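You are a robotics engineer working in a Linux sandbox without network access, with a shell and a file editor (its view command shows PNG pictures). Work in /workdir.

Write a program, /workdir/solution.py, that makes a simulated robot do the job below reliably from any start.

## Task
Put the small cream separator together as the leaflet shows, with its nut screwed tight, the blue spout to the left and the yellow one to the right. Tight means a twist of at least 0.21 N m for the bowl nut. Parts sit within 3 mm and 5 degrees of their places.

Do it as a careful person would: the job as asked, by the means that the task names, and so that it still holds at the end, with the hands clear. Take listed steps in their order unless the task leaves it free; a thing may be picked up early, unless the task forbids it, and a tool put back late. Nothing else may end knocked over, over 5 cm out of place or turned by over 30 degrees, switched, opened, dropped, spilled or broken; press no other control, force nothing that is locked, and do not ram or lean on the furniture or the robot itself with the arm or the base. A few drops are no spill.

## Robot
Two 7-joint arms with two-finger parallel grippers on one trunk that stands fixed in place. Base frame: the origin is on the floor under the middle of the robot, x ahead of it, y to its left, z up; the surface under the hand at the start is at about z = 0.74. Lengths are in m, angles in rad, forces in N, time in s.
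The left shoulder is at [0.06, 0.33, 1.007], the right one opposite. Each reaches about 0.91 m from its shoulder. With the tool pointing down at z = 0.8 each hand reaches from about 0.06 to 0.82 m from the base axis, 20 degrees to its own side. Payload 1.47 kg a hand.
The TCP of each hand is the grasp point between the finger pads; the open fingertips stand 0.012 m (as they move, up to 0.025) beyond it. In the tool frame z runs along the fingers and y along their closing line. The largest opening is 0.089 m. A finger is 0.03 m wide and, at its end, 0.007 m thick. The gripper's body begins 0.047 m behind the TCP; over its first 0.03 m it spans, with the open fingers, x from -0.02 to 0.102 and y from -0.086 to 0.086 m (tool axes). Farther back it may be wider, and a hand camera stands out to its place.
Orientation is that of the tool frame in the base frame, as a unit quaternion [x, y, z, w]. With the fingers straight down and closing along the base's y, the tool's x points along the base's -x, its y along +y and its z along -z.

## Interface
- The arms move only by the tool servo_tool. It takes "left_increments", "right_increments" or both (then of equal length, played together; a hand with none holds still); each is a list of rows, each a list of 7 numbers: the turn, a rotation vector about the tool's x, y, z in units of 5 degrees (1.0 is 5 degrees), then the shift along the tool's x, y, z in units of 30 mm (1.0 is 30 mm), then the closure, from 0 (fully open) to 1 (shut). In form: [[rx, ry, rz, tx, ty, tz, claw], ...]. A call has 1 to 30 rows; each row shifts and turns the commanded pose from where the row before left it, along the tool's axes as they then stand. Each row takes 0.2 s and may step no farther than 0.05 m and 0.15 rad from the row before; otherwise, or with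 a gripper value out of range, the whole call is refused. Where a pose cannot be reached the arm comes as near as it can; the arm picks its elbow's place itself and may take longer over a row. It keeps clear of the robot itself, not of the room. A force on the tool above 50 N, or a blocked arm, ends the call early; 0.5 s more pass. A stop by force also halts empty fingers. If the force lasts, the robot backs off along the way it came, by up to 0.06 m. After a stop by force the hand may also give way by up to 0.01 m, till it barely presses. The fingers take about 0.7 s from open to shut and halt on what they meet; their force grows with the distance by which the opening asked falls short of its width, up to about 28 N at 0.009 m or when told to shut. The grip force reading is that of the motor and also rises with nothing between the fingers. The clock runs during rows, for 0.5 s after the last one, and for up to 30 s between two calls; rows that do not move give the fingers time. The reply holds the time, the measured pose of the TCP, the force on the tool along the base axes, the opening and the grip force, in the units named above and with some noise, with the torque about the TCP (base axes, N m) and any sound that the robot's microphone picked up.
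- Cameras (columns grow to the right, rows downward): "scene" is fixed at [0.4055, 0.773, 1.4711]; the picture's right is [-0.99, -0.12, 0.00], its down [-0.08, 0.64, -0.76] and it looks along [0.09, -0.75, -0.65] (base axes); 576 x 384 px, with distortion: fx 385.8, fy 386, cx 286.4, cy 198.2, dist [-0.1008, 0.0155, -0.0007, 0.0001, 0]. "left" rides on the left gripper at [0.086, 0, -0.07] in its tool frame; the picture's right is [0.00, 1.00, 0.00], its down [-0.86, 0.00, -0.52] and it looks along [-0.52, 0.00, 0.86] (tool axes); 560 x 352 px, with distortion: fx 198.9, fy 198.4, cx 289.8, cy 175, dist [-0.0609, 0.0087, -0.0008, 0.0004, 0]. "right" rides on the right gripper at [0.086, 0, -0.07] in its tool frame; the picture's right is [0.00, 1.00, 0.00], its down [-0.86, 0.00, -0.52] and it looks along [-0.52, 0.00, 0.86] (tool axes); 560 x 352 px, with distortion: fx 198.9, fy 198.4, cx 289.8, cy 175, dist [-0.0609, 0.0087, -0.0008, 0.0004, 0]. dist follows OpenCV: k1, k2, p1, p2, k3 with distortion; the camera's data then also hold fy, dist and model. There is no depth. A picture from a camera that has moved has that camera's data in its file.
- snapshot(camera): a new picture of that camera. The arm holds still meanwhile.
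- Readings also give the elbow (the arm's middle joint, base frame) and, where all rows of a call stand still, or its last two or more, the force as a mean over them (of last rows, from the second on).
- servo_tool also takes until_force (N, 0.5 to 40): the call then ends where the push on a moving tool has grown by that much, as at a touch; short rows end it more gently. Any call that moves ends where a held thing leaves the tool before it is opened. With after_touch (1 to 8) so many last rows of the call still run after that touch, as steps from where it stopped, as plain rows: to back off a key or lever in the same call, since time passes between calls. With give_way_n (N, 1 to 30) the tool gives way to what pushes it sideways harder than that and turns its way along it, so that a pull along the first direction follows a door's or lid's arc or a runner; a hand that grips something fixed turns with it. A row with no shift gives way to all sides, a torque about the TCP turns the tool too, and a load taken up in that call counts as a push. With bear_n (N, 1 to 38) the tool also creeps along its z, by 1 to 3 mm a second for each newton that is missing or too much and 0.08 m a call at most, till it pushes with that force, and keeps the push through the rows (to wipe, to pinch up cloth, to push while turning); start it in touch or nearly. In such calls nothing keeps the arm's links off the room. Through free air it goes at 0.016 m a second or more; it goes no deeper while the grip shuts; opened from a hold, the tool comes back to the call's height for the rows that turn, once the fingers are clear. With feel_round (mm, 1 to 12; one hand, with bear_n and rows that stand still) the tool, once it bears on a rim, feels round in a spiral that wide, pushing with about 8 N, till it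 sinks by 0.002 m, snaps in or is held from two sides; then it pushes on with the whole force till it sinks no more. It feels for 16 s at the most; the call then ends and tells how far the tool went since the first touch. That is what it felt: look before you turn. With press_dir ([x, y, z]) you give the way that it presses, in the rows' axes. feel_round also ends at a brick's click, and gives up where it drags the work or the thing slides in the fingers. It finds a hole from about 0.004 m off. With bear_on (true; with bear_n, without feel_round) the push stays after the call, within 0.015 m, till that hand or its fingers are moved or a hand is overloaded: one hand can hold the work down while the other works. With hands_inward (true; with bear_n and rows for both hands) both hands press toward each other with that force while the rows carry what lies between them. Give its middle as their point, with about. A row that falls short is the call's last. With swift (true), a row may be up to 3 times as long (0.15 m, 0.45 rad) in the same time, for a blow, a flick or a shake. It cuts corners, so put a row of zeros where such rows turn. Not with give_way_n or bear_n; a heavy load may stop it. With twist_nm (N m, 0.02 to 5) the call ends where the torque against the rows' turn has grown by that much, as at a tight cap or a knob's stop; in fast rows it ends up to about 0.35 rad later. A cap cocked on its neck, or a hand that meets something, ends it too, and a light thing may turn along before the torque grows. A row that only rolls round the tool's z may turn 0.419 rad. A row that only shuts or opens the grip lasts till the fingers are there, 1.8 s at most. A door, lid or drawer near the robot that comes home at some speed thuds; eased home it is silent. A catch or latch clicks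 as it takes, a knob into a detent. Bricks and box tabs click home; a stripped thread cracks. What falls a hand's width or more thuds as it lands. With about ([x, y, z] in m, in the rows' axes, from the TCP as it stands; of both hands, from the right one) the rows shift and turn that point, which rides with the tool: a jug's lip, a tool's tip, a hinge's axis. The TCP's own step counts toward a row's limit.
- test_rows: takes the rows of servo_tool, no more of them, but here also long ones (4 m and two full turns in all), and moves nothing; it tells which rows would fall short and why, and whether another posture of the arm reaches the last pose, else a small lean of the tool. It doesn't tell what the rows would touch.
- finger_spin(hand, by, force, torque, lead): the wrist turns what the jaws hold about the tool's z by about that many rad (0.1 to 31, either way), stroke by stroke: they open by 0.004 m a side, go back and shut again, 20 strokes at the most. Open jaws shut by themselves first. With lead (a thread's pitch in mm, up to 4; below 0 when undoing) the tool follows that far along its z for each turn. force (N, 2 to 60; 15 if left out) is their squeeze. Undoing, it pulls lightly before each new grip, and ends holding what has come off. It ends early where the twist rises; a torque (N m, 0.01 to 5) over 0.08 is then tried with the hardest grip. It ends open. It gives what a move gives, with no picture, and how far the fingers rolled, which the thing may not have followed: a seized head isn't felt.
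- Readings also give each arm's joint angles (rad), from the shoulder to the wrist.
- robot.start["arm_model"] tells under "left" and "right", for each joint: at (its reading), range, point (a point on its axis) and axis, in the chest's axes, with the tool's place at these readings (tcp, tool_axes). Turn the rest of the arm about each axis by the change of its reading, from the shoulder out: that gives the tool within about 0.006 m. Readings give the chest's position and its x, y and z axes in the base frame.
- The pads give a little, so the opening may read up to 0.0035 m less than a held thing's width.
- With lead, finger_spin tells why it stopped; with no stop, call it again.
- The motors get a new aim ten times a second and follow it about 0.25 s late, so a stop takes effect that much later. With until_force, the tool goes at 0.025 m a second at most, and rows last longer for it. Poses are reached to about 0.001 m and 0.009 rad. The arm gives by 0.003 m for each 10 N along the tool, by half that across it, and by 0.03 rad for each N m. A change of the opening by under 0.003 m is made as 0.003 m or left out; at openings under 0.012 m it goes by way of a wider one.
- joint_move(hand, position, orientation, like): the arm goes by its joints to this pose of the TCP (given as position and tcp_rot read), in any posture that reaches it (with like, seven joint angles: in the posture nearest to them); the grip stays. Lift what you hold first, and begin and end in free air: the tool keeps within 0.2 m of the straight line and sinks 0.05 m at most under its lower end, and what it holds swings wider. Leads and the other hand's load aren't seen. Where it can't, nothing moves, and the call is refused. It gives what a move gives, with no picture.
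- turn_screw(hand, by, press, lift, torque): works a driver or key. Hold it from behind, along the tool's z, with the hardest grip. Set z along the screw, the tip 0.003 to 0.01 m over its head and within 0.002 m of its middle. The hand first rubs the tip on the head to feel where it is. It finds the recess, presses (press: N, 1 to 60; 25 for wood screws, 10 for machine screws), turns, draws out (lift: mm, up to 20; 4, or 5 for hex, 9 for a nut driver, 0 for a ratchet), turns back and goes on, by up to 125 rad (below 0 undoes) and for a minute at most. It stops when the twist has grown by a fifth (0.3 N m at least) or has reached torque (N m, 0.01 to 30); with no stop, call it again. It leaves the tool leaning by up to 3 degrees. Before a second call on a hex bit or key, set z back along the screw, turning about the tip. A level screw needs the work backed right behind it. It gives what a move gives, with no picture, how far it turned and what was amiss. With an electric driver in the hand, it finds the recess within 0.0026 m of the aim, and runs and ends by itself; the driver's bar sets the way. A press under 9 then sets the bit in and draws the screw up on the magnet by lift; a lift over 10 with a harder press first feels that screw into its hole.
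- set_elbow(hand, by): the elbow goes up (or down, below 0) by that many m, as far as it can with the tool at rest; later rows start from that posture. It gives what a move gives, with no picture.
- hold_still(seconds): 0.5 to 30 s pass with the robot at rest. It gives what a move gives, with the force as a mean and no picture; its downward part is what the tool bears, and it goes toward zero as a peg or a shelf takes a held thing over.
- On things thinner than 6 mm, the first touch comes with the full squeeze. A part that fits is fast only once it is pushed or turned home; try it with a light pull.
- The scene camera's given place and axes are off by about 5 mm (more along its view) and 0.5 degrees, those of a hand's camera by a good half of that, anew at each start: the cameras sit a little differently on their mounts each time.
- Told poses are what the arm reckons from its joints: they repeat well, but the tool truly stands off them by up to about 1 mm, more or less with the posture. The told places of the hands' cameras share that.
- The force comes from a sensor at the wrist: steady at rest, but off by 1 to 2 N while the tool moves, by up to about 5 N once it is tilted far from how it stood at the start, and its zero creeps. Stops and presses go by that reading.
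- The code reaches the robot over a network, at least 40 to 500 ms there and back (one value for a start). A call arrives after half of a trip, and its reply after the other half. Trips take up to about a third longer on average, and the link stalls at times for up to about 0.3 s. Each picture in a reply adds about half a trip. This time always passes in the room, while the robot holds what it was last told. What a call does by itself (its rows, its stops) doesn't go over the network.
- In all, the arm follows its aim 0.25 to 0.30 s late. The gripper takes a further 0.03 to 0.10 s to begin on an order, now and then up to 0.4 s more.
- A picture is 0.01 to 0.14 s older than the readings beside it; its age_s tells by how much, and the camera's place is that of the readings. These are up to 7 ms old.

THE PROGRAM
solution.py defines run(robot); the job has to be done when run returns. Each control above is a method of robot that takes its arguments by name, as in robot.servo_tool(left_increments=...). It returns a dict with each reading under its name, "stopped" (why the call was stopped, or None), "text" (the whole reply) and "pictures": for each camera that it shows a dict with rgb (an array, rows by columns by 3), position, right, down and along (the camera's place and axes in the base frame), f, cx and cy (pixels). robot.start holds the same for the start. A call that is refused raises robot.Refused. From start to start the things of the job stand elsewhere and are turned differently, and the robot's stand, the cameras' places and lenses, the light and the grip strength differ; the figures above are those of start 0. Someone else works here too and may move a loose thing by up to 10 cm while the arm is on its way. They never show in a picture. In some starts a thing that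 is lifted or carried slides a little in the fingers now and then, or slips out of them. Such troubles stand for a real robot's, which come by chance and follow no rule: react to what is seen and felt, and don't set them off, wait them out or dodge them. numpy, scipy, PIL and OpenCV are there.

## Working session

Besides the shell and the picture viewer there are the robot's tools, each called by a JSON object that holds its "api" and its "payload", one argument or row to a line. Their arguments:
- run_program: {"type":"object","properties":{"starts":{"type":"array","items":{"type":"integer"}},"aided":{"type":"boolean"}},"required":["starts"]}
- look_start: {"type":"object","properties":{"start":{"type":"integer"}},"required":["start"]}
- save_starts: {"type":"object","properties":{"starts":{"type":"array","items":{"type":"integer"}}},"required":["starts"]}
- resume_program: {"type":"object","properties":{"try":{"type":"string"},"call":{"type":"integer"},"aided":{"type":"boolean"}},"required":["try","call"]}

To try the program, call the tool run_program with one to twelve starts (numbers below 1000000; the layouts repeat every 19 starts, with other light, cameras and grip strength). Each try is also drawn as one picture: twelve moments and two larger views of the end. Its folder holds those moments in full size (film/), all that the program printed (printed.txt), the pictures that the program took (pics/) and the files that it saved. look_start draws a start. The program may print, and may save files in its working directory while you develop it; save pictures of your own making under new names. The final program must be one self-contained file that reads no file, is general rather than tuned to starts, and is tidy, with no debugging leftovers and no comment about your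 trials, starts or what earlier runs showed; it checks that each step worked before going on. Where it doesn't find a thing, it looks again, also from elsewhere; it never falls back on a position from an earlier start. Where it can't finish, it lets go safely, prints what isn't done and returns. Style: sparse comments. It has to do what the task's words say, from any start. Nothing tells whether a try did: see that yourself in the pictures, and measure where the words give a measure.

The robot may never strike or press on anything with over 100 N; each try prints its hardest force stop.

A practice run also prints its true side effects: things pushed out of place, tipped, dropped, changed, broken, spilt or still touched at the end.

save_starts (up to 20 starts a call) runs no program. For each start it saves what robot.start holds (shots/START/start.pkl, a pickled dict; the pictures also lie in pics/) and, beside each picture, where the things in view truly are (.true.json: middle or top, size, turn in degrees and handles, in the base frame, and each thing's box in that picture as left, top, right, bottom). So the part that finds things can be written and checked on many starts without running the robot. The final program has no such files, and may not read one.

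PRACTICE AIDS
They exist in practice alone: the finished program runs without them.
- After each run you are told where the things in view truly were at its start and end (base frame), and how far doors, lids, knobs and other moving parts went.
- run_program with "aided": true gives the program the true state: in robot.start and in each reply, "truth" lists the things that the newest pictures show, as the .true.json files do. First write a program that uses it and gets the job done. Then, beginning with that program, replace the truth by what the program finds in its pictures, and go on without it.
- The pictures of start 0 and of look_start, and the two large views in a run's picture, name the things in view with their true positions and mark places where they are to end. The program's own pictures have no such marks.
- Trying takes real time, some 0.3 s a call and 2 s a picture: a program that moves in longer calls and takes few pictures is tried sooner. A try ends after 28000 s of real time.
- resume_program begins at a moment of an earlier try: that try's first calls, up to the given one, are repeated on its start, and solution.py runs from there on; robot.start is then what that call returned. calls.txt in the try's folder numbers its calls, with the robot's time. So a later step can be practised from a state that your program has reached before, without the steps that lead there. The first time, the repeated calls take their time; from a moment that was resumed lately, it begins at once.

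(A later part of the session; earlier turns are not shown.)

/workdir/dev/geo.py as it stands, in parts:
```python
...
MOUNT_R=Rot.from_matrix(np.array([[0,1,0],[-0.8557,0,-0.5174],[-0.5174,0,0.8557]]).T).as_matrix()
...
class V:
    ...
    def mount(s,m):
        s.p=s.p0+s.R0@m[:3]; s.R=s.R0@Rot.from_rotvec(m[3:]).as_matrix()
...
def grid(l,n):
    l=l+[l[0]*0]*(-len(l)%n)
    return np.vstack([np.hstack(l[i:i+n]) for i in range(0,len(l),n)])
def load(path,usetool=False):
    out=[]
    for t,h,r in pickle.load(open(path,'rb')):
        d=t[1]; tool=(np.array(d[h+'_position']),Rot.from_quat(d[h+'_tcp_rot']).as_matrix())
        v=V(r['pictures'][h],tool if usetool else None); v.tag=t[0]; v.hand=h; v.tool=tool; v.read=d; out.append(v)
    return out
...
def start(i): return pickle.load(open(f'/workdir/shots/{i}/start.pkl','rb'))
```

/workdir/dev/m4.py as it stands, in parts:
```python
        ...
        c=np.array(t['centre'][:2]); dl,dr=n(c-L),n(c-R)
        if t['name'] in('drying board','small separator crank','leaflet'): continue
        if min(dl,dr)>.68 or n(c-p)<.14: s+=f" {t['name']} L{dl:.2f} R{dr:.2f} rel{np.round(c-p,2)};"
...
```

View /workdir/v/sa.png

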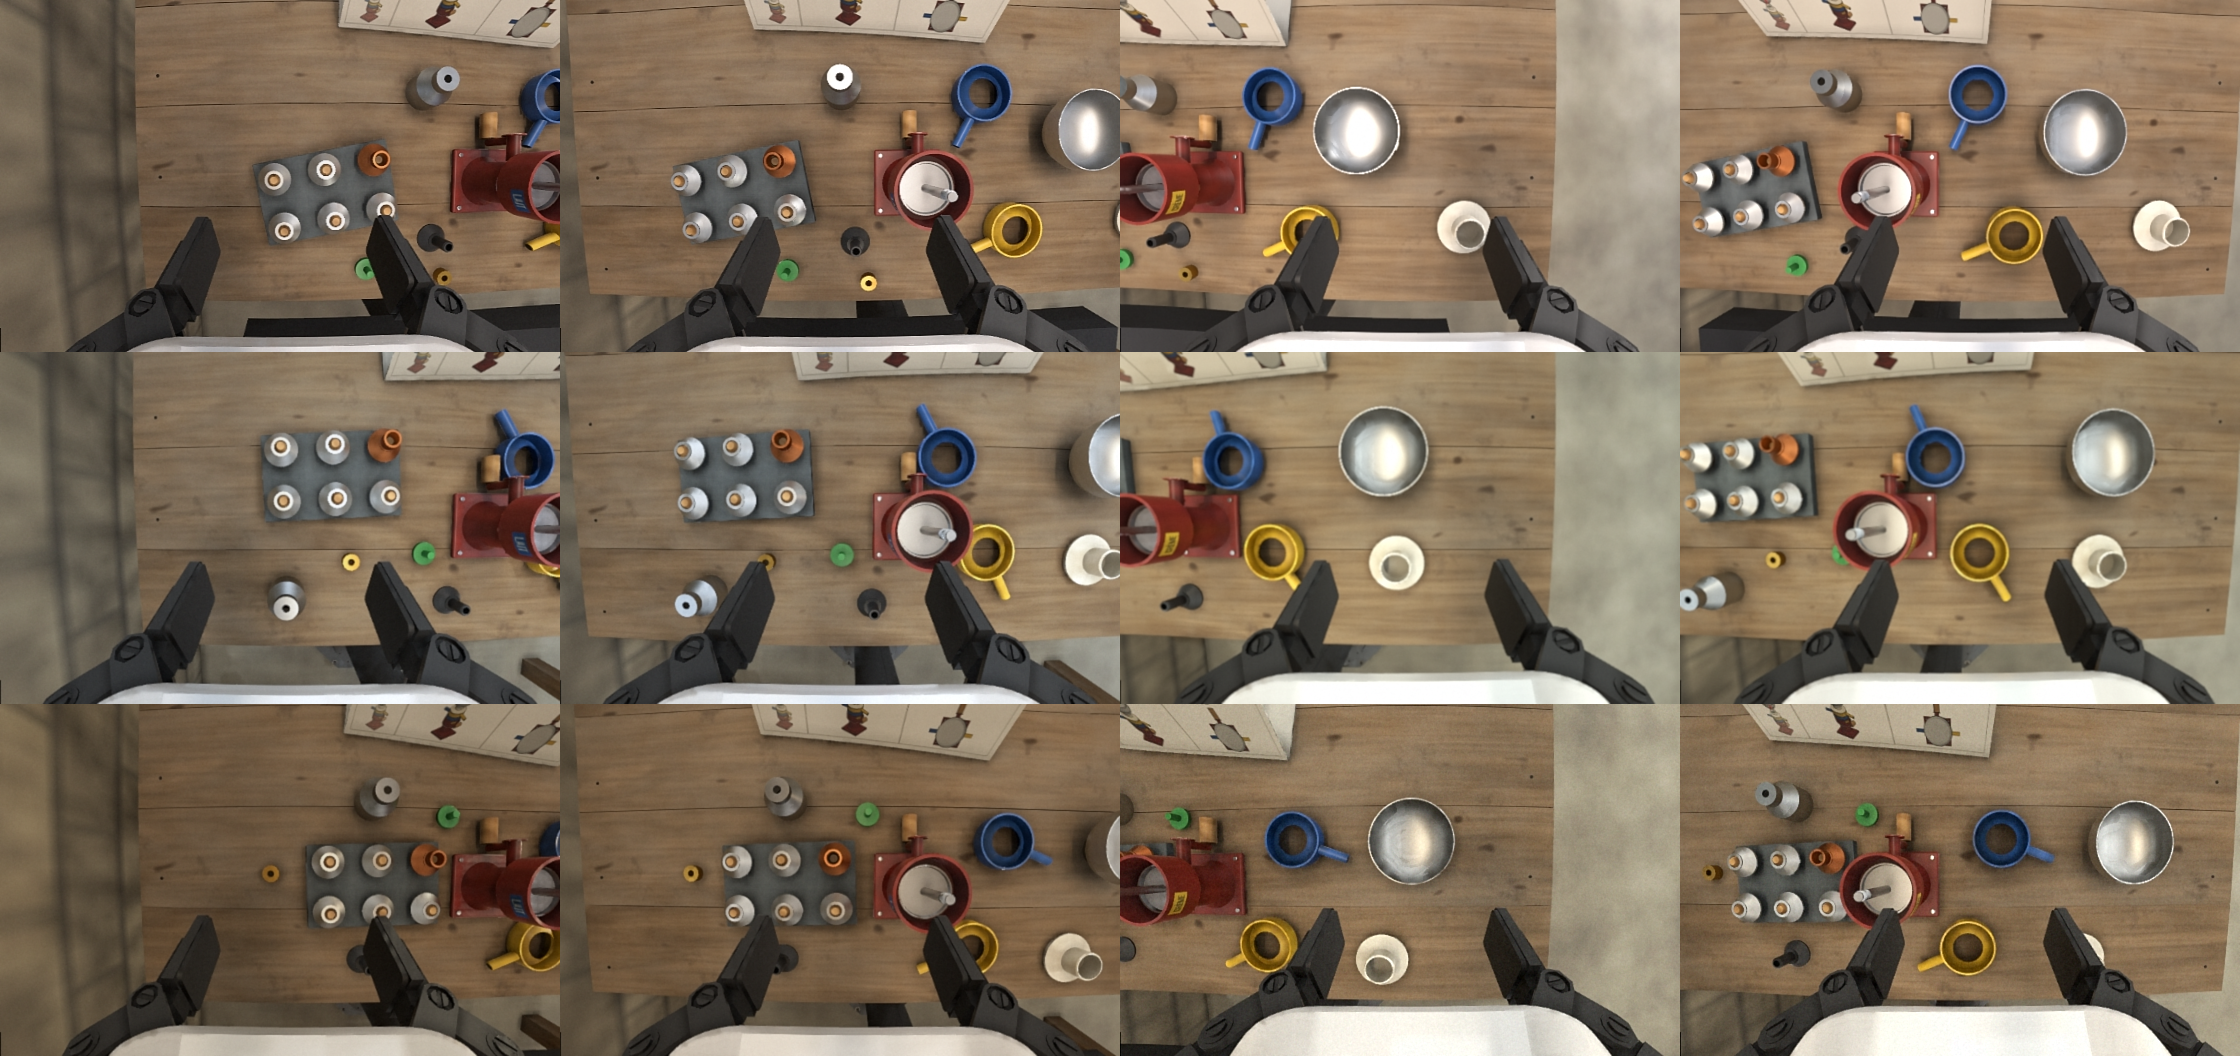

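View /workdir/v/sb.png

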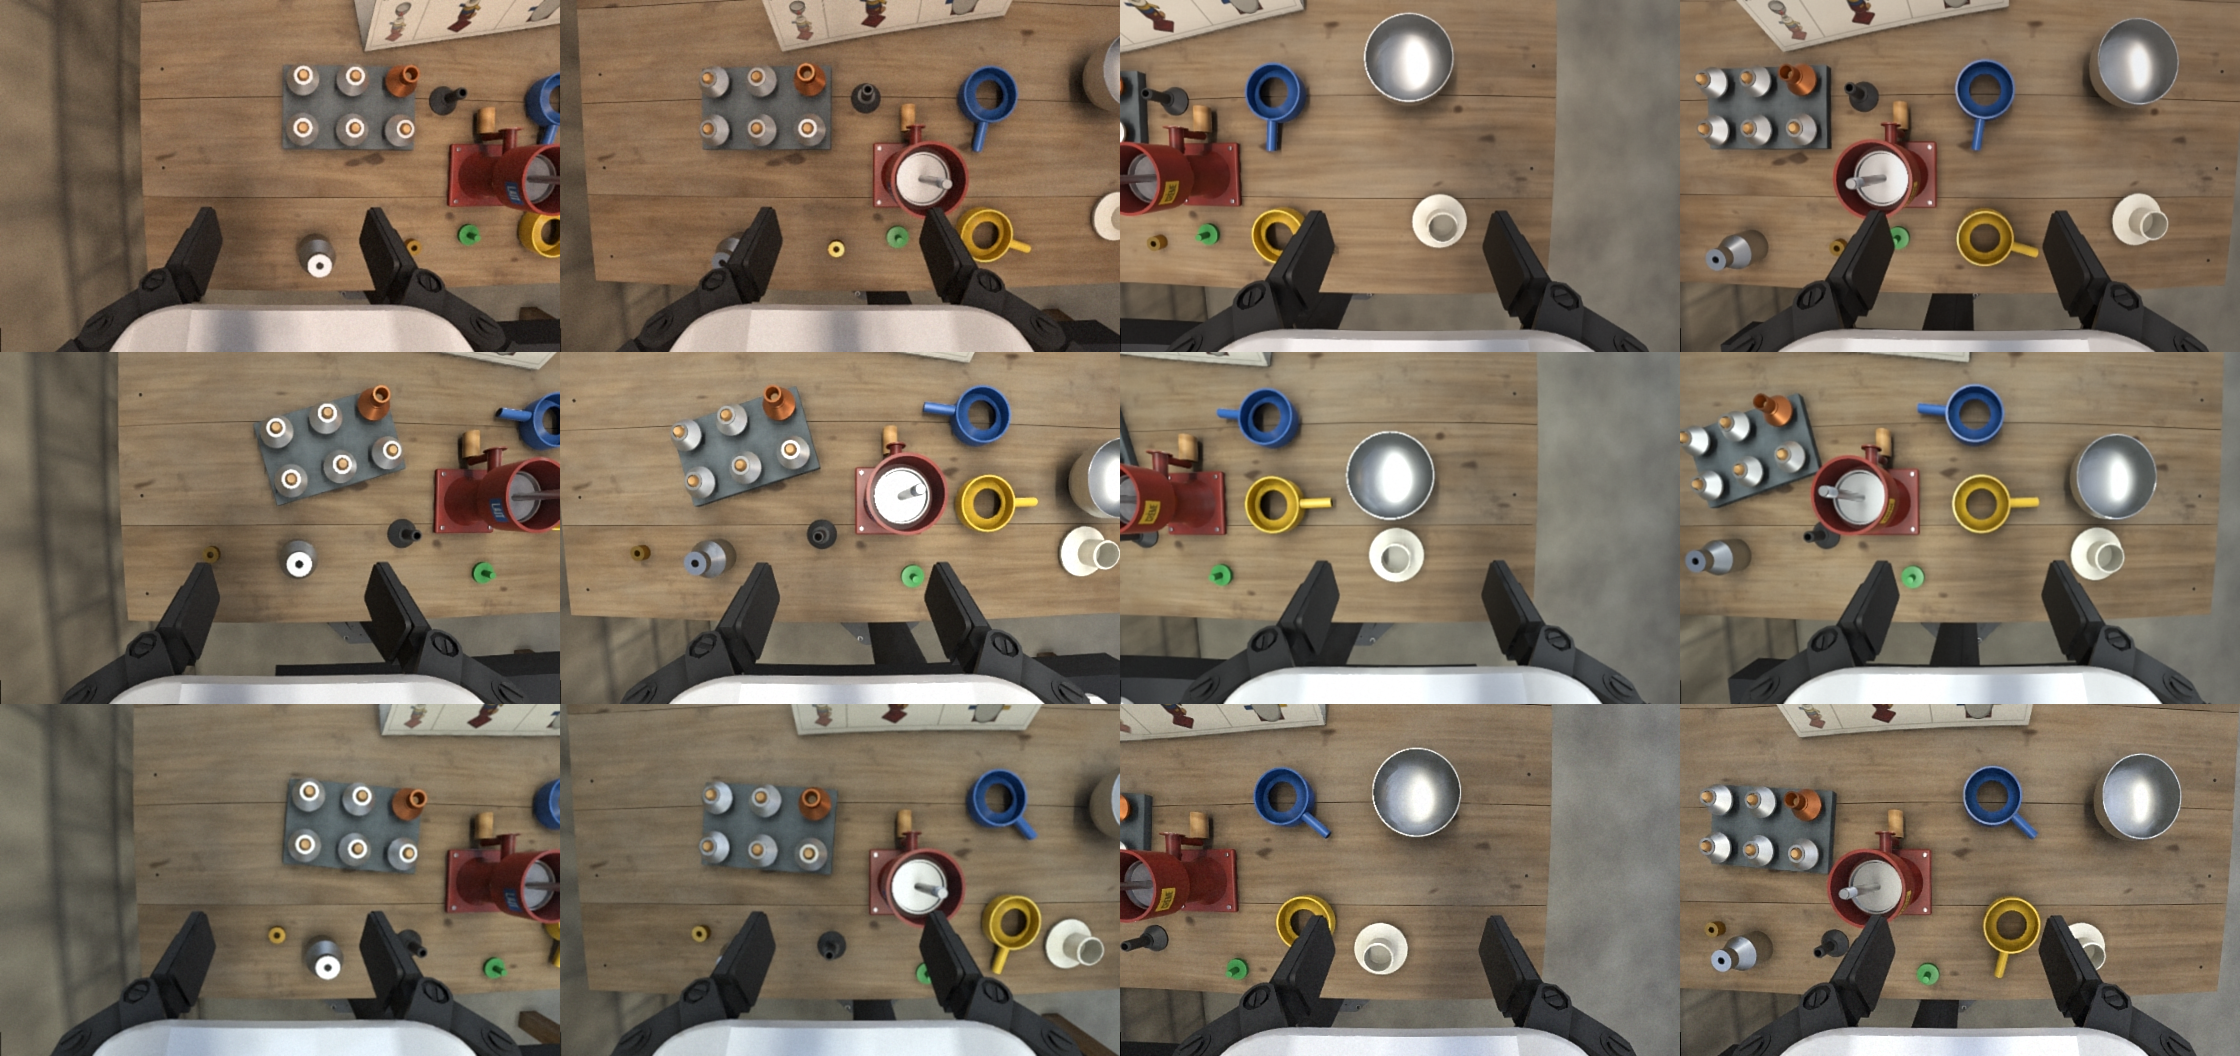

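```bash
cd /workdir; cat > /tmp/a.py <<'E'
import sys; sys.path.insert(0,'dev')
from geo import *
import glob
for i in range(38):
    st=start(i); o=[]
    for h in('left','right'):
        p=st['pictures'][h]; R=Rot.from_quat(st[h+'_tcp_rot']).as_matrix(); t=np.array(st[h+'_position'])
        C=np.column_stack([p['right'],p['down'],p['along']])
        o+=[np.round(R.T@(p['position']-t)*1e3,1),np.round(Rot.from_matrix(MOUNT_R.T@R.T@C).as_rotvec()*1e3,1),p['f'],p['cx'],p['cy']]
    print(i,*o)
E
python /tmp/a.py
```

```text
0 [ 86.6  -0.6 -69.9] [-1.1  0.1  0.8] 198.9 289.8 175.0 [ 86.    0.6 -69.7] [-0.1  2.1 -0. ] 198.9 289.8 175.0
1 [ 86.1   0.6 -69.7] [ 2.5 -2.5 -0. ] 198.9 289.8 175.0 [ 85.8  -0.9 -69.4] [ 0.9 -0.7  0. ] 198.9 289.8 175.0
2 [ 86.3  -0.6 -69.9] [ 0.4  0.1 -0.4] 198.9 289.8 175.0 [ 87.2   0.4 -69.8] [ 1.4 -1.3 -0.2] 198.9 289.8 175.0
3 [ 86.7  -0.8 -70. ] [-2.7  0.5  0.7] 198.9 289.8 175.0 [ 86.5   0.6 -69.7] [-1.9  0.2  0.4] 198.9 289.8 175.0
4 [ 85.6   0.4 -69.8] [ 0.9 -0.4 -0. ] 198.9 289.8 175.0 [ 86.1  -0.8 -69.9] [ 1.1 -0.1 -0.6] 198.9 289.8 175.0
5 [ 85.5  -0.7 -69.7] [-0.7  1.7 -1.4] 198.9 289.8 175.0 [ 87.   -0.1 -69.5] [-0.8  1.1 -1.6] 198.9 289.8 175.0
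6 [ 86.3   0.4 -69.8] [0.9 0.4 0.8] 198.9 289.8 175.0 [ 85.8  -0.2 -69.5] [ 0.4 -0.5 -1. ] 198.9 289.8 175.0
7 [ 85.9   0.5 -69.8] [0.7 0.  0.5] 198.9 289.8 175.0 [ 86.7  -0.9 -69.6] [ 1.6  0.3 -1.1] 198.9 289.8 175.0
8 [ 85.6   0.3 -69.9] [ 0.1 -0.  -0.4] 198.9 289.8 175.0 [ 86.3  -1.  -69.7] [-0.4  0.3 -1.7] 198.9 289.8 175.0
9 [ 85.4  -0.2 -69.7] [-0.4 -0.8 -1.5] 198.9 289.8 175.0 [ 87.3  -0.5 -69.6] [-0.4 -0.6 -0.5] 198.9 289.8 175.0
10 [ 87.1   0.8 -69.3] [0.5 0.4 1.1] 198.9 289.8 175.0 [ 85.9  -1.2 -69.7] [ 0.7 -0.5  0.9] 198.9 289.8 175.0
11 [ 87.1  -0.3 -70.2] [-0.3  0.2 -0.6] 198.9 289.8 175.0 [ 85.6   0.7 -69.5] [-0.4  0.1 -0.9] 198.9 289.8 175.0
12 [ 85.7  -0.2 -69.7] [-0.7 -2.2  0. ] 198.9 289.8 175.0 [ 86.5  -0.6 -69.7] [-0.7 -1.8  0.4] 198.9 289.8 175.0
13 [ 86.7  -0.1 -70.1] [1.2 1.1 0.3] 198.9 289.8 175.0 [ 85.5   0.5 -69.9] [0.1 0.1 2.1] 198.9 289.8 175.0
14 [ 85.8  -0.2 -69.8] [ 0.  -0.8  0. ] 198.9 289.8 175.0 [ 87.   -0.1 -69.9] [ 0.7 -1.4  0.3] 198.9 289.8 175.0
15 [ 86.4  -0.6 -69.8] [1.7 0.7 0.6] 198.9 289.8 175.0 [ 86.2   1.1 -69.8] [ 1.1  0.  -1.1] 198.9 289.8 175.0
16 [ 85.9  -0.7 -69.7] [-0.2  0.7  1.2] 198.9 289.8 175.0 [ 87.2   0.2 -69.8] [ 0.8  0.4 -0.2] 198.9 289.8 175.0
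17 [ 86.1  -0.5 -69.9] [ 0.3  0.4 -1.1] 198.9 289.8 175.0 [ 86.5   1.2 -69.7] [ 1.8 -0.7 -1.7] 198.9 289.8 175.0
18 [ 86.8   0.  -69.8] [-0.7 -0.8  0.1] 198.9 289.8 175.0 [ 85.5   0.4 -69.6] [-0.7 -1.6  1.1] 198.9 289.8 175.0
19 [ 86.3   0.7 -69.8] [ 0.3 -0.2 -0.9] 198.9 289.8 175.0 [ 85.4  -0.2 -69.3] [-0.4  0.4  0.3] 198.9 289.8 175.0
20 [ 85.4  -0.2 -70. ] [-0.4  1.9 -0.8] 198.9 289.8 175.0 [ 86.9  -0.5 -69.4] [-0.2  1.6  0.8] 198.9 289.8 175.0
21 [ 86.1  -0.3 -69.8] [2.2 0.4 1.7] 198.9 289.8 175.0 [ 86.8   0.5 -70. ] [1.8 0.2 1.2] 198.9 289.8 175.0
22 [ 86.4  -1.  -70. ] [0.9 0.4 1.7] 198.9 289.8 175.0 [ 86.8   1.  -69.8] [0.  0.3 2.1] 198.9 289.8 175.0
23 [ 85.9  -0.7 -69.9] [ 0.3  0.4 -0.6] 198.9 289.8 175.0 [ 87.1   0.4 -69.6] [ 0.7 -0.   0.7] 198.9 289.8 175.0
24 [ 86.5   0.5 -69.9] [1.  0.5 0.1] 198.9 289.8 175.0 [ 85.6  -0.6 -69.7] [-0.5  1.4  0.8] 198.9 289.8 175.0
25 [ 85.9  -0.8 -69.9] [-0.8  0.8  0.8] 198.9 289.8 175.0 [ 87.2  -0.1 -69.7] [-1.   0.3  1.2] 198.9 289.8 175.0
26 [ 86.2  -0.8 -69.9] [-0.7 -1.2 -0.8] 198.9 289.8 175.0 [ 86.9   0.6 -69.8] [-0.7 -0.  -1.3] 198.9 289.8 175.0
27 [ 86.7  -0.4 -70.2] [ 2.2  0.8 -1.4] 198.9 289.8 175.0 [ 86.1   0.7 -69.8] [2.9 0.4 0.3] 198.9 289.8 175.0
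28 [ 86.6   0.6 -69.7] [ 0.9 -1.   0.9] 198.9 289.8 175.0 [ 85.    0.2 -69.8] [ 0.8  0.7 -0.2] 198.9 289.8 175.0
29 [ 85.9   0.5 -69.7] [ 0.6  0.4 -0.1] 198.9 289.8 175.0 [ 86.   -0.8 -69.2] [ 0.2  0.1 -0.6] 198.9 289.8 175.0
30 [ 85.9  -0.6 -69.7] [-1.9  0.1 -0.6] 198.9 289.8 175.0 [ 87.2  -0.1 -69.6] [-1.3  0.2  0.2] 198.9 289.8 175.0
31 [ 86.4   0.8 -70. ] [-0.9 -1.3 -1.6] 198.9 289.8 175.0 [ 85.9  -0.7 -69.5] [ 0.1 -0.6 -2.1] 198.9 289.8 175.0
32 [ 85.3   0.5 -69.7] [0.1 0.4 0.3] 198.9 289.8 175.0 [ 86.7  -1.  -69.6] [ 0.   0.3 -1.3] 198.9 289.8 175.0
33 [ 85.5   0.1 -70. ] [ 1.2  0.4 -0.7] 198.9 289.8 175.0 [ 86.8  -0.7 -70. ] [0.6 0.1 0.8] 198.9 289.8 175.0
34 [ 86.4   0.7 -69.9] [ 0.6 -2.2 -2.6] 198.9 289.8 175.0 [ 85.1   0.  -69.4] [-0.5 -2.6 -2. ] 198.9 289.8 175.0
35 [ 85.9   0.3 -70. ] [ 0.4 -1.9 -0.2] 198.9 289.8 175.0 [ 87.   -0.8 -69.7] [-0.8 -1.1 -1.4] 198.9 289.8 175.0
36 [ 85.4   0.2 -69.7] [0.3 0.  0.2] 198.9 289.8 175.0 [ 86.9  -0.8 -69.5] [1.3 0.  0.5] 198.9 289.8 175.0
37 [ 88.    0.1 -69.1] [0.5 1.8 0.4] 198.9 289.8 175.0 [ 85.7   0.2 -69.7] [ 1.3  3.  -0.6] 198.9 289.8 175.0
```

```bash
cd /workdir; cat > /tmp/a.py <<'E'
import sys; sys.path.insert(0,'dev')
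from geo import *
vs=[v for v in load('runs/006_start0/shots.pkl') if v.tag=='claw']
print([(v.hand,v.read[v.hand+'_grip_width']) for v in vs])
g=lambda v:(255*(v.rgb[...,::-1]/255.)**.6).astype(np.uint8)
cv2.imwrite('v/claw.png',grid([g(v) for v in vs[:7]],3))
vs=load('runs/007_start0/shots.pkl')
print([v.tag for v in vs])
sel=[v for v in vs if v.tag.startswith('over')]
cv2.imwrite('v/over.png',grid([v.rgb[...,::-1] for v in [sel[k] for k in (0,1,3,6,7,8)]],3))
E
python /tmp/a.py
```

```text
[('left', 0.0707), ('left', 0.0528), ('left', 0.0361), ('left', 0.0179), ('left', 0.008), ('left', 0.0), ('left', 0.0889)]
['pre disc carrier', 'held disc carrier', 'over disc carrier', 'seat disc carrier', 'after disc carrier', 'pre cone disc', 'held cone disc', 'over cone disc', 'seat cone disc', 'after cone disc', 'pre cone disc', 'held cone disc', 'over cone disc', 'seat cone disc', 'after cone disc', 'pre cone disc', 'held cone disc', 'over cone disc', 'seat cone disc', 'after cone disc', 'pre cone disc', 'held cone disc', 'over cone disc', 'seat cone disc', 'after cone disc', 'pre cone disc', 'held cone disc', 'over cone disc', 'seat cone disc', 'after cone disc', 'pre necked disc', 'held necked disc', 'over necked disc', 'seat necked disc', 'after necked disc', 'pre bowl hood', 'held bowl hood', 'over bowl hood', 'seat bowl hood', 'after bowl hood', 'pre bowl nut', 'held bowl nut', 'over bowl nut']
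```

View /workdir/v/claw.png

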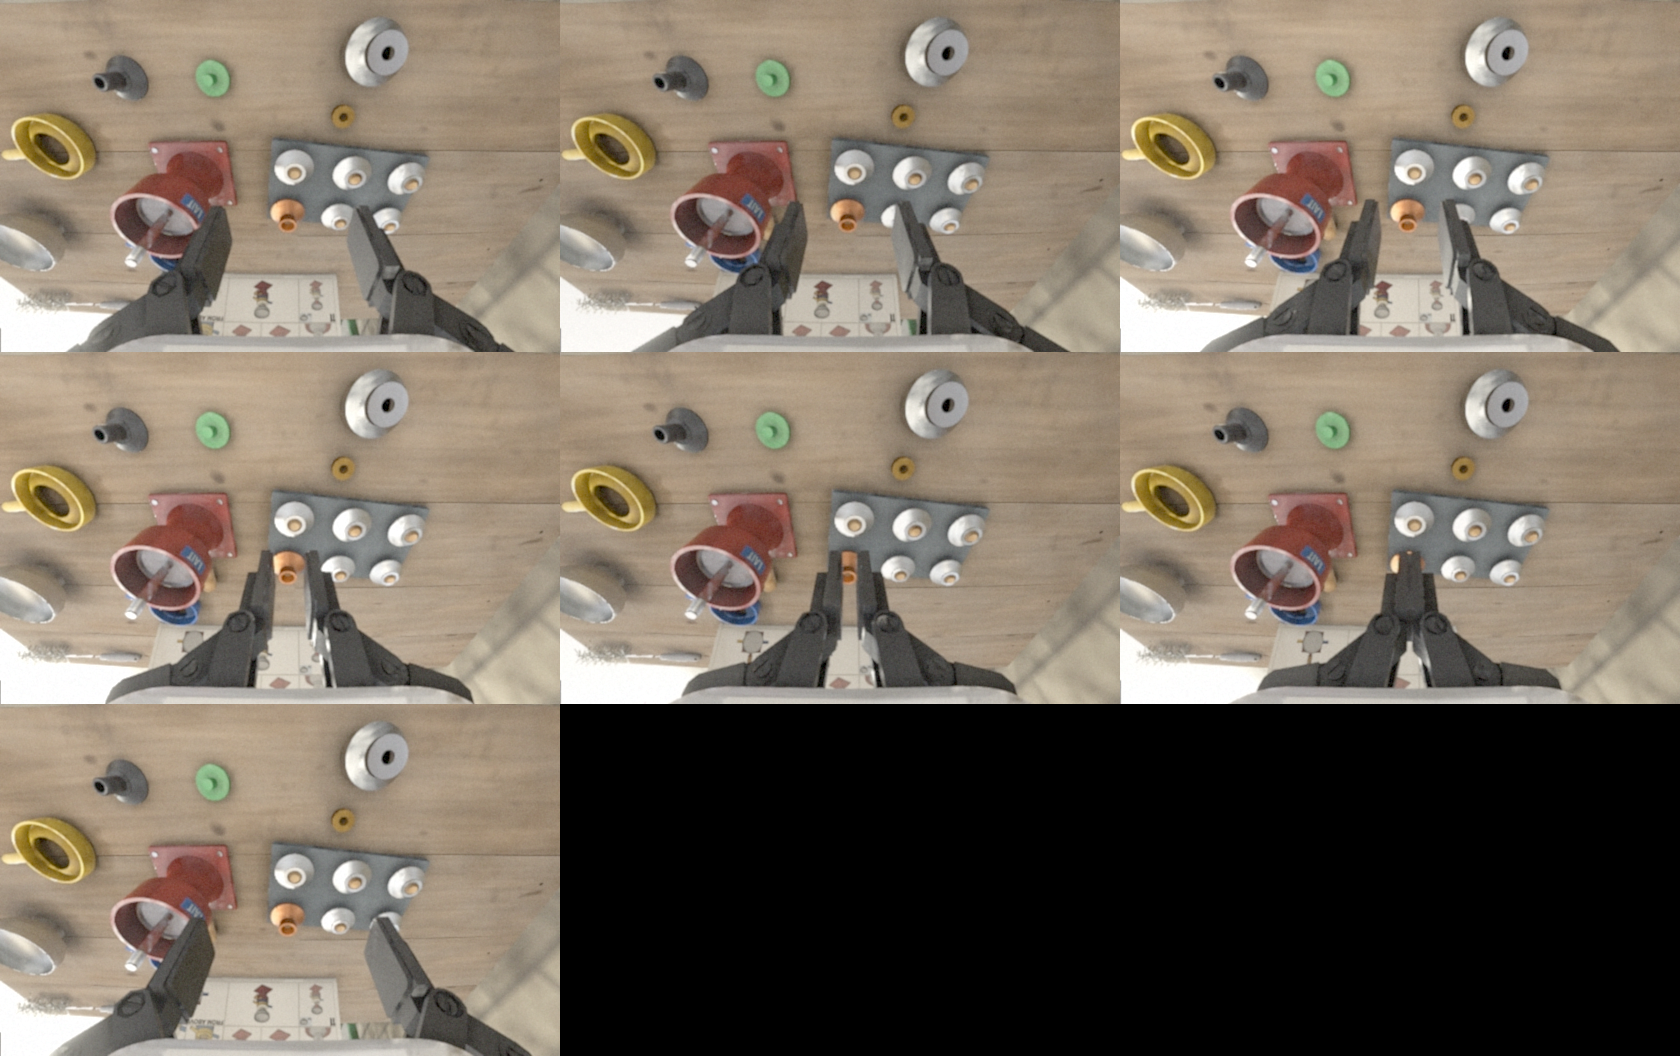

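View /workdir/v/over.png

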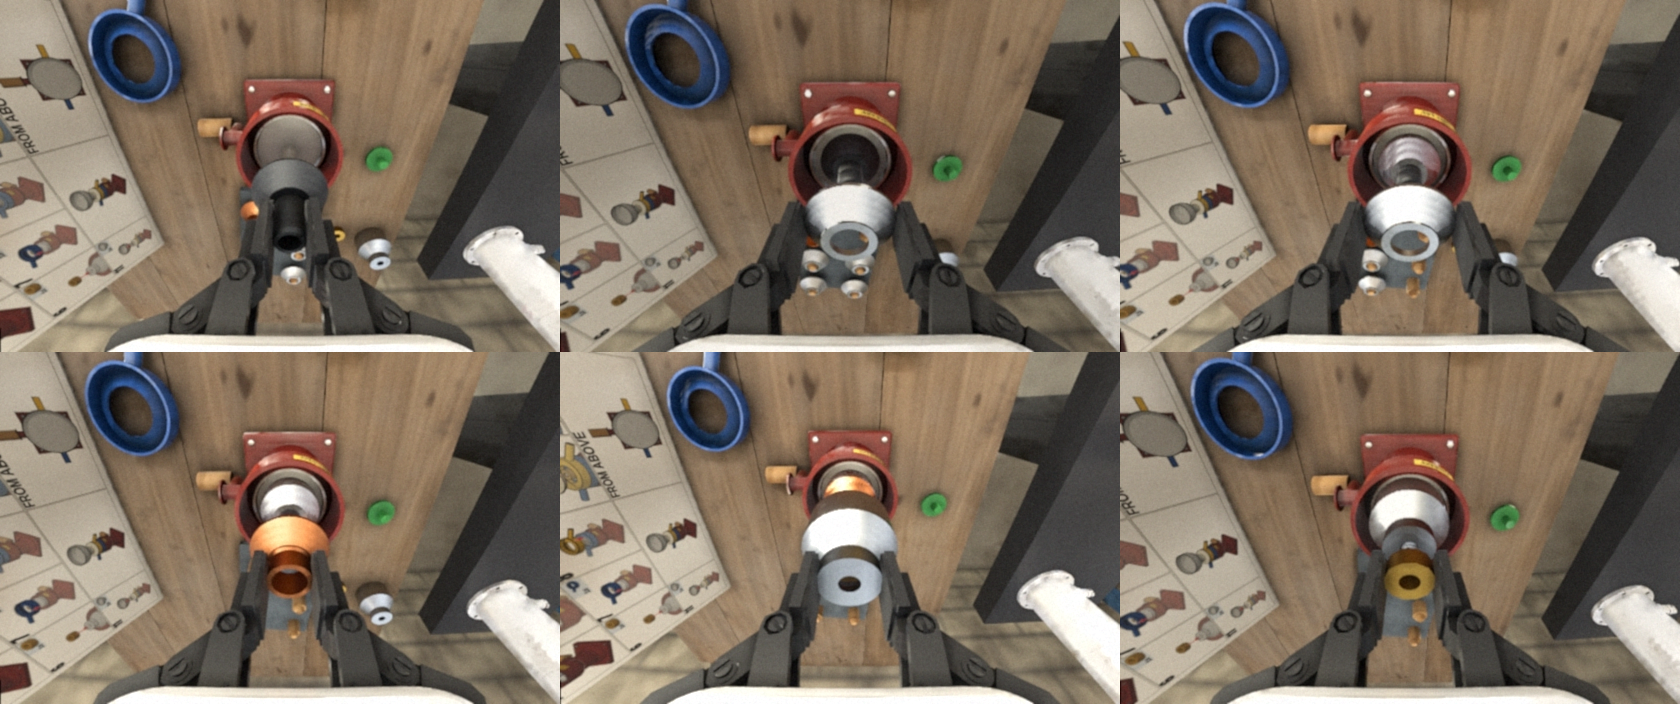

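```bash
mkdir -p /workdir/src; cd /workdir; cat > src/a.py <<'E'
"""Assemble the small cream separator: find, pick, seat and check each part in the leaflet's order."""
from dataclasses import dataclass, replace

import cv2
import numpy as np
from scipy.optimize import least_squares
from scipy.spatial.transform import Rotation

MM = 0.001
TABLE = 0.74
UP = np.array([0.0, 0.0, 1.0])
FULL_OPENING = 0.0889
CAMERA_PLACE = np.array([0.0862, 0.0, -0.0698])
CAMERA_AXES = Rotation.from_matrix(np.array([[0, 1, 0], [-0.8557, 0, -0.5174], [-0.5174, 0, 0.8557]]).T).as_matrix()
WOOD = np.array([135.0, 108.0, 82.0])


def turn(vector):
    return Rotation.from_rotvec(vector).as_matrix()


def wrap(angle):
    return (angle + np.pi) % (2 * np.pi) - np.pi


def heading(angle):
    return np.stack([np.cos(angle), np.sin(angle), 0 * angle], -1)


def norm(vectors):
    return np.linalg.norm(vectors, axis=-1)


class Shape:
    """A body of revolution. All lengths are given in mm as (radius, height over its foot)."""

    def __init__(self, outline, rings, face, colour=None, edges=None):
        self.outline = np.array(outline) * MM
        self.rings = np.array(rings) * MM
        self.edges = np.array(rings + (edges or [])) * MM
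        self.face = np.array(face) * MM
        self.colour = colour
        self.radius, self.height = self.outline.max(0)


SPOUT = dict(outline=[(26.8, 5.5), (45, 0), (45, 5.5), (49, 5.5), (49, 28), (46, 28), (46, 12), (29, 20), (26.8, 24.8)],
             rings=[(49, 28), (46, 28), (26.8, 24.8)], face=[(31, 20), (39, 20), (47, 28)], edges=[(49, 5.5)])
SHAPES = {
    'separator': Shape([(0, 166), (5, 166), (5, 92), (34, 92), (34, 98), (37, 98), (37, 85), (45.5, 85), (45.5, 122),
                        (49.5, 122), (49.5, 80), (30, 60), (30, 0)],
                       [(49.5, 122), (45.5, 122), (37, 98)], [(47.5, 122)], edges=[(5, 166)]),
    'carrier': Shape([(6, 0), (27.7, 0), (27.7, 2), (15.2, 16), (9.6, 16), (9.6, 43), (8.4, 46), (6, 46)],
                     [(27.7, 1)], [(12, 16), (18, 13), (23, 7)], edges=[(15.2, 16), (8.4, 46), (6, 46)]),
    'disc': Shape([(27.7, 0), (27.7, 2.4), (15, 16.6), (10.3, 16.6), (10.3, 14), (13, 14)],
                  [(27.7, 1), (15, 16.6), (10.3, 16.6)], [(13, 16.6), (18, 13), (23, 7)]),
    'necked disc': Shape([(27.7, 0), (27.7, 2.4), (15, 16.6), (13.8, 16.6), (13.8, 31), (10.3, 31), (10.3, 14), (13, 14)],
                         [(27.7, 1), (13.8, 31), (10.3, 31)], [(12, 31), (18, 13), (23, 7)]),
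    'hood': Shape([(33, 0), (33, 32), (19.2, 48), (19.2, 62), (6.2, 62), (6.2, 48), (16, 48), (31, 30)],
                  [(19.2, 62), (6.2, 62), (33, 32)], [(10, 62), (15, 62), (26, 40)], edges=[(33, 0), (19.2, 48)]),
    'nut': Shape([(6, 0), (14.8, 0), (14.8, 13), (6, 13)], [(14.8, 13), (6, 13)], [(9, 13), (12, 13)], edges=[(14.8, 0)]),
    'blue spout': Shape(**SPOUT),
    'yellow spout': Shape(**SPOUT),
    'chamber': Shape([(45, 0), (45, 6), (49, 6), (49, 8.3), (25.5, 18), (25.5, 44), (24, 46), (22.8, 46), (22.8, 18), (0, 18)],
                     [(49, 7), (25, 46)], [(32, 15), (38, 13), (44, 10)]),
    'float': Shape([(0, 0), (21, 0), (21, 8), (6.4, 8), (6.4, 26), (0, 26)],
                   [(21, 8)], [(3, 26), (11, 8), (17, 8)], edges=[(21, 0), (6.4, 26)]),
    'tank': Shape([(0, 0), (29, 0), (29, 10), (52, 12), (65, 40), (65, 64), (62, 64), (62, 40), (50, 15), (0, 13)],
                  [(64.5, 64)], [(20, 14), (35, 14), (50, 20)]),
}


@dataclass
class Thing:
    """A part with the place of its foot's middle, and its axes: z up, x along a spout's tube."""
    name: str
    foot: np.ndarray
    axes: np.ndarray
    score: float = 0.0

    @property
    def shape(self):
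        return SHAPES[self.name]

    @property
    def bearing(self):
        return np.arctan2(self.axes[1, 0], self.axes[0, 0])

    @property
    def lean(self):
        return np.arccos(np.clip(self.axes[2, 2], -1, 1))

    def points(self, local):
        return self.foot + local @ self.axes.T

    def moved(self, change):
        return replace(self, foot=self.foot + change[:3], axes=turn(change[3:]) @ self.axes)


def upright(name, x, y, height=0.0, bearing=0.0):
    return Thing(name, np.array([x, y, TABLE + height]), turn(bearing * UP))


def fingertip(opening):
    """How far the fingertips stand beyond the TCP."""
    return np.interp(opening, [0, 0.018, 0.036, 0.058, 0.075, 0.089], [0.0247, 0.0253, 0.0246, 0.0216, 0.0172, 0.0123])


def hand_boxes(opening):
    """The fingers, their links and the body as (low, high) corners in the tool frame."""
    y, z = opening / 2, fingertip(opening)
    side = np.array([[[-0.0155, y, z - 0.018], [0.0155, y + 0.007, z]],
                     [[-0.0155, y, z - 0.036], [0.0155, y + 0.012, z - 0.018]],
                     [[-0.0155, y + 0.001, z - 0.056], [0.0155, y + 0.024, z - 0.036]],
                     [[-0.019, 0.006 + 0.3 * y, -0.06], [0.019, y + 0.042, z - 0.052]]])
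    body = np.array([[[-0.038, -0.06, -0.16], [0.038, 0.06, -0.052]]])
    return np.concatenate([side, np.sort(side * [1, -1, 1], axis=1), body])


# ---------------------------------------------------------------- seeing

class View:
    """One picture of a hand camera, with the tool's pose when it was taken."""

    def __init__(self, picture, place, axes, opening, mount, gain):
        self.lens = picture
        self.tool, self.opening = (place, axes), opening
        self.image = cv2.GaussianBlur(picture['rgb'].astype(np.float32), (0, 0), 0.6) * gain.astype(np.float32)
        self.size = np.array(self.image.shape[1::-1])
        self.set_mount(mount)

    def set_mount(self, mount):
        place, axes = self.tool
        self.place = place + axes @ (CAMERA_PLACE + CAMERA_AXES @ mount[:3])
        self.axes = axes @ CAMERA_AXES @ turn(mount[3:])

    def project(self, points):
        seen = (points - self.place) @ self.axes
        depth = np.maximum(seen[..., 2], 0.01)
        x, y = np.clip(seen[..., 0] / depth, -2, 2), np.clip(seen[..., 1] / depth, -2, 2)
        k1, k2, p1, p2, k3 = self.lens['dist']
        r2 = x * x + y * y
        scale = 1 + r2 * (k1 + r2 * (k2 + r2 * k3))
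        return np.stack([self.lens['f'] * (x * scale + 2 * p1 * x * y + p2 * (r2 + 2 * x * x)) + self.lens['cx'],
                         self.lens['fy'] * (y * scale + p1 * (r2 + 2 * y * y) + 2 * p2 * x * y) + self.lens['cy']], -1)

    def sample(self, pixels, image=None, smooth=cv2.INTER_LINEAR):
        image = self.image if image is None else image
        grid = pixels.reshape(-1, pixels.shape[-2], 2).astype(np.float32)
        values = cv2.remap(image, grid, None, smooth, borderMode=cv2.BORDER_REPLICATE)
        return values.reshape(pixels.shape[:-1] + image.shape[2:])

    def inside(self, pixels):
        return ((pixels > 3) & (pixels < self.size - 4)).all(-1)

    def clear_of_hand(self, points, margin=MM):
        place, axes = self.tool
        eye, ends = (self.place - place) @ axes, (points - place) @ axes
        clear = np.ones(points.shape[:-1], bool)
        rate = 1 / (ends - eye + 1e-12)
        for low, high in hand_boxes(self.opening):
            a, b = (low - margin - eye) * rate, (high + margin - eye) * rate
            enter, leave = np.minimum(a, b).max(-1), np.maximum(a, b).min(-1)
            clear &= (enter > leave) | (enter > 1) | (leave < 0)
        return clear

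    def visible(self, points, things):
        """Which points are in the picture and hidden neither by the hand nor by the things."""
        seen = self.inside(self.project(points)) & self.clear_of_hand(points)
        for thing in things:
            start, eye = (points - thing.foot) @ thing.axes, (self.place - thing.foot) @ thing.axes
            length = norm(eye - start)
            ray = (eye - start) / length[:, None]
            (r0, z0), (r1, z1) = thing.shape.outline.T[:, :, None], np.roll(thing.shape.outline, -1, 0).T[:, :, None]
            rise = np.where(abs(z1 - z0) < 1e-6, 1e-6, z1 - z0)
            slope = (r1 - r0) / rise
            u, v = r0 + slope * (start[:, 2] - z0), slope * ray[:, 2]
            a = (ray[:, :2] ** 2).sum(1) - v * v
            b = (start[:, :2] * ray[:, :2]).sum(1) - u * v
            square = b * b - a * ((start[:, :2] ** 2).sum(1) - u * u)
            for sign in (-1, 1):
                t = (sign * np.sqrt(np.maximum(square, 0)) - b) / (a + 1e-15)
                along = (start[:, 2] + t * ray[:, 2] - z0) / rise
                seen &= ~((square > 0) & (along >= 0) & (along <= 1) & (t > 3 * MM) & (t < length)).any(0)
        return seen
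E
cat > dev/t.py <<'E'
import sys,glob,pickle,json,time,os
sys.path.insert(0,'/workdir/dev')
import numpy as np, cv2
np.set_printoptions(precision=4,suppress=True,linewidth=200)
def loadsrc(*names):
    src=''.join(open(f'/workdir/src/{n}.py').read() for n in names)
    open('/tmp/sol_mod.py','w').write(src); sys.path.insert(0,'/tmp'); import sol_mod; return sol_mod
def hcat(l):
    h=max(i.shape[0] for i in l); return np.hstack([np.pad(i,((0,h-i.shape[0]),(0,4),(0,0))) for i in l])
def grid(l,n):
    l=l+[l[0]*0]*(-len(l)%n)
    return np.vstack([np.hstack(l[i:i+n]) for i in range(0,len(l),n)])
NAMES={'disc carrier':'carrier','cone disc':'disc','necked disc':'necked disc','bowl hood':'hood','bowl nut':'nut','milk spout':'blue spout','cream spout':'yellow spout','float chamber':'chamber','milk float':'float','milk tank':'tank'}
def truthlist(i):
    seen={}
    for c in ['scene','left','right']:
        for t in json.load(open(f'/workdir/shots/{i}/pics/000_{c}.true.json'))['things']:
            seen[(t['name'],tuple(t['centre']))]=t
    return list(seen.values())
def things_of(S,tl):
    out=[]
    for t in tl:
        if t['name'] not in NAMES: continue
        n=NAMES[t['name']]; c=np.array(t['centre'],float); y=np.radians(t['yaw'])
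        if 'spout' in n: c-=0.026*S.heading(y)
        out.append(S.upright(n,c[0],c[1],c[2]-S.SHAPES[n].height/2-.74,y))
    return out
def shots(S,path,mount=None,gain=None):
    out=[]
    for t,h,r in pickle.load(open(path,'rb')):
        d=t[1]
        v=S.View(r['pictures'][h],np.array(d[h+'_position']),S.Rotation.from_quat(d[h+'_tcp_rot']).as_matrix(),d[h+'_grip_width'],np.zeros(6) if mount is None else mount[h],np.ones(3) if gain is None else gain[h])
        v.tag=t[0]; v.hand=h; v.read=d; v.truth=r.get('truth'); out.append(v)
    return out
def rundir(i): return glob.glob(f'/workdir/runs/01[234]_start{i}')[0]
def bgr(v,g=1): return (255*np.clip(v.image[...,::-1]/255,0,1)**g).astype(np.uint8)
M0={h:np.load(f'/workdir/dev/mount_{h}.npy') for h in('left','right')}
E
cat > /tmp/a.py <<'E'
import sys; sys.path.insert(0,'dev')
from t import *
S=loadsrc('a')
vs=[v for v in shots(S,'runs/006_start0/shots.pkl',M0) if v.tag=='claw']
ims=[]
for v in [vs[k] for k in (6,1,3,5)]:
    K=np.array([[v.lens['f'],0,v.lens['cx']],[0,v.lens['fy'],v.lens['cy']],[0,0,1]])
    uv=np.stack(np.meshgrid(np.arange(560.),np.arange(352.)),-1)
    x=cv2.undistortPoints(uv.reshape(-1,1,2),K,np.array(v.lens['dist']))[:,0]
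    P=v.place+np.c_[x,np.ones(len(x))]@v.axes.T
    m=v.clear_of_hand(P,0).reshape(352,560).astype(np.uint8)
    im=bgr(v,.6); im[cv2.morphologyEx(m,cv2.MORPH_GRADIENT,np.ones((2,2)))>0]=(0,255,0)
    ims.append(cv2.resize(im[170:],None,fx=1.7,fy=1.7))
cv2.imwrite('v/claw.png',grid(ims,2))
E
python /tmp/a.py
```

```text
(no output)
```

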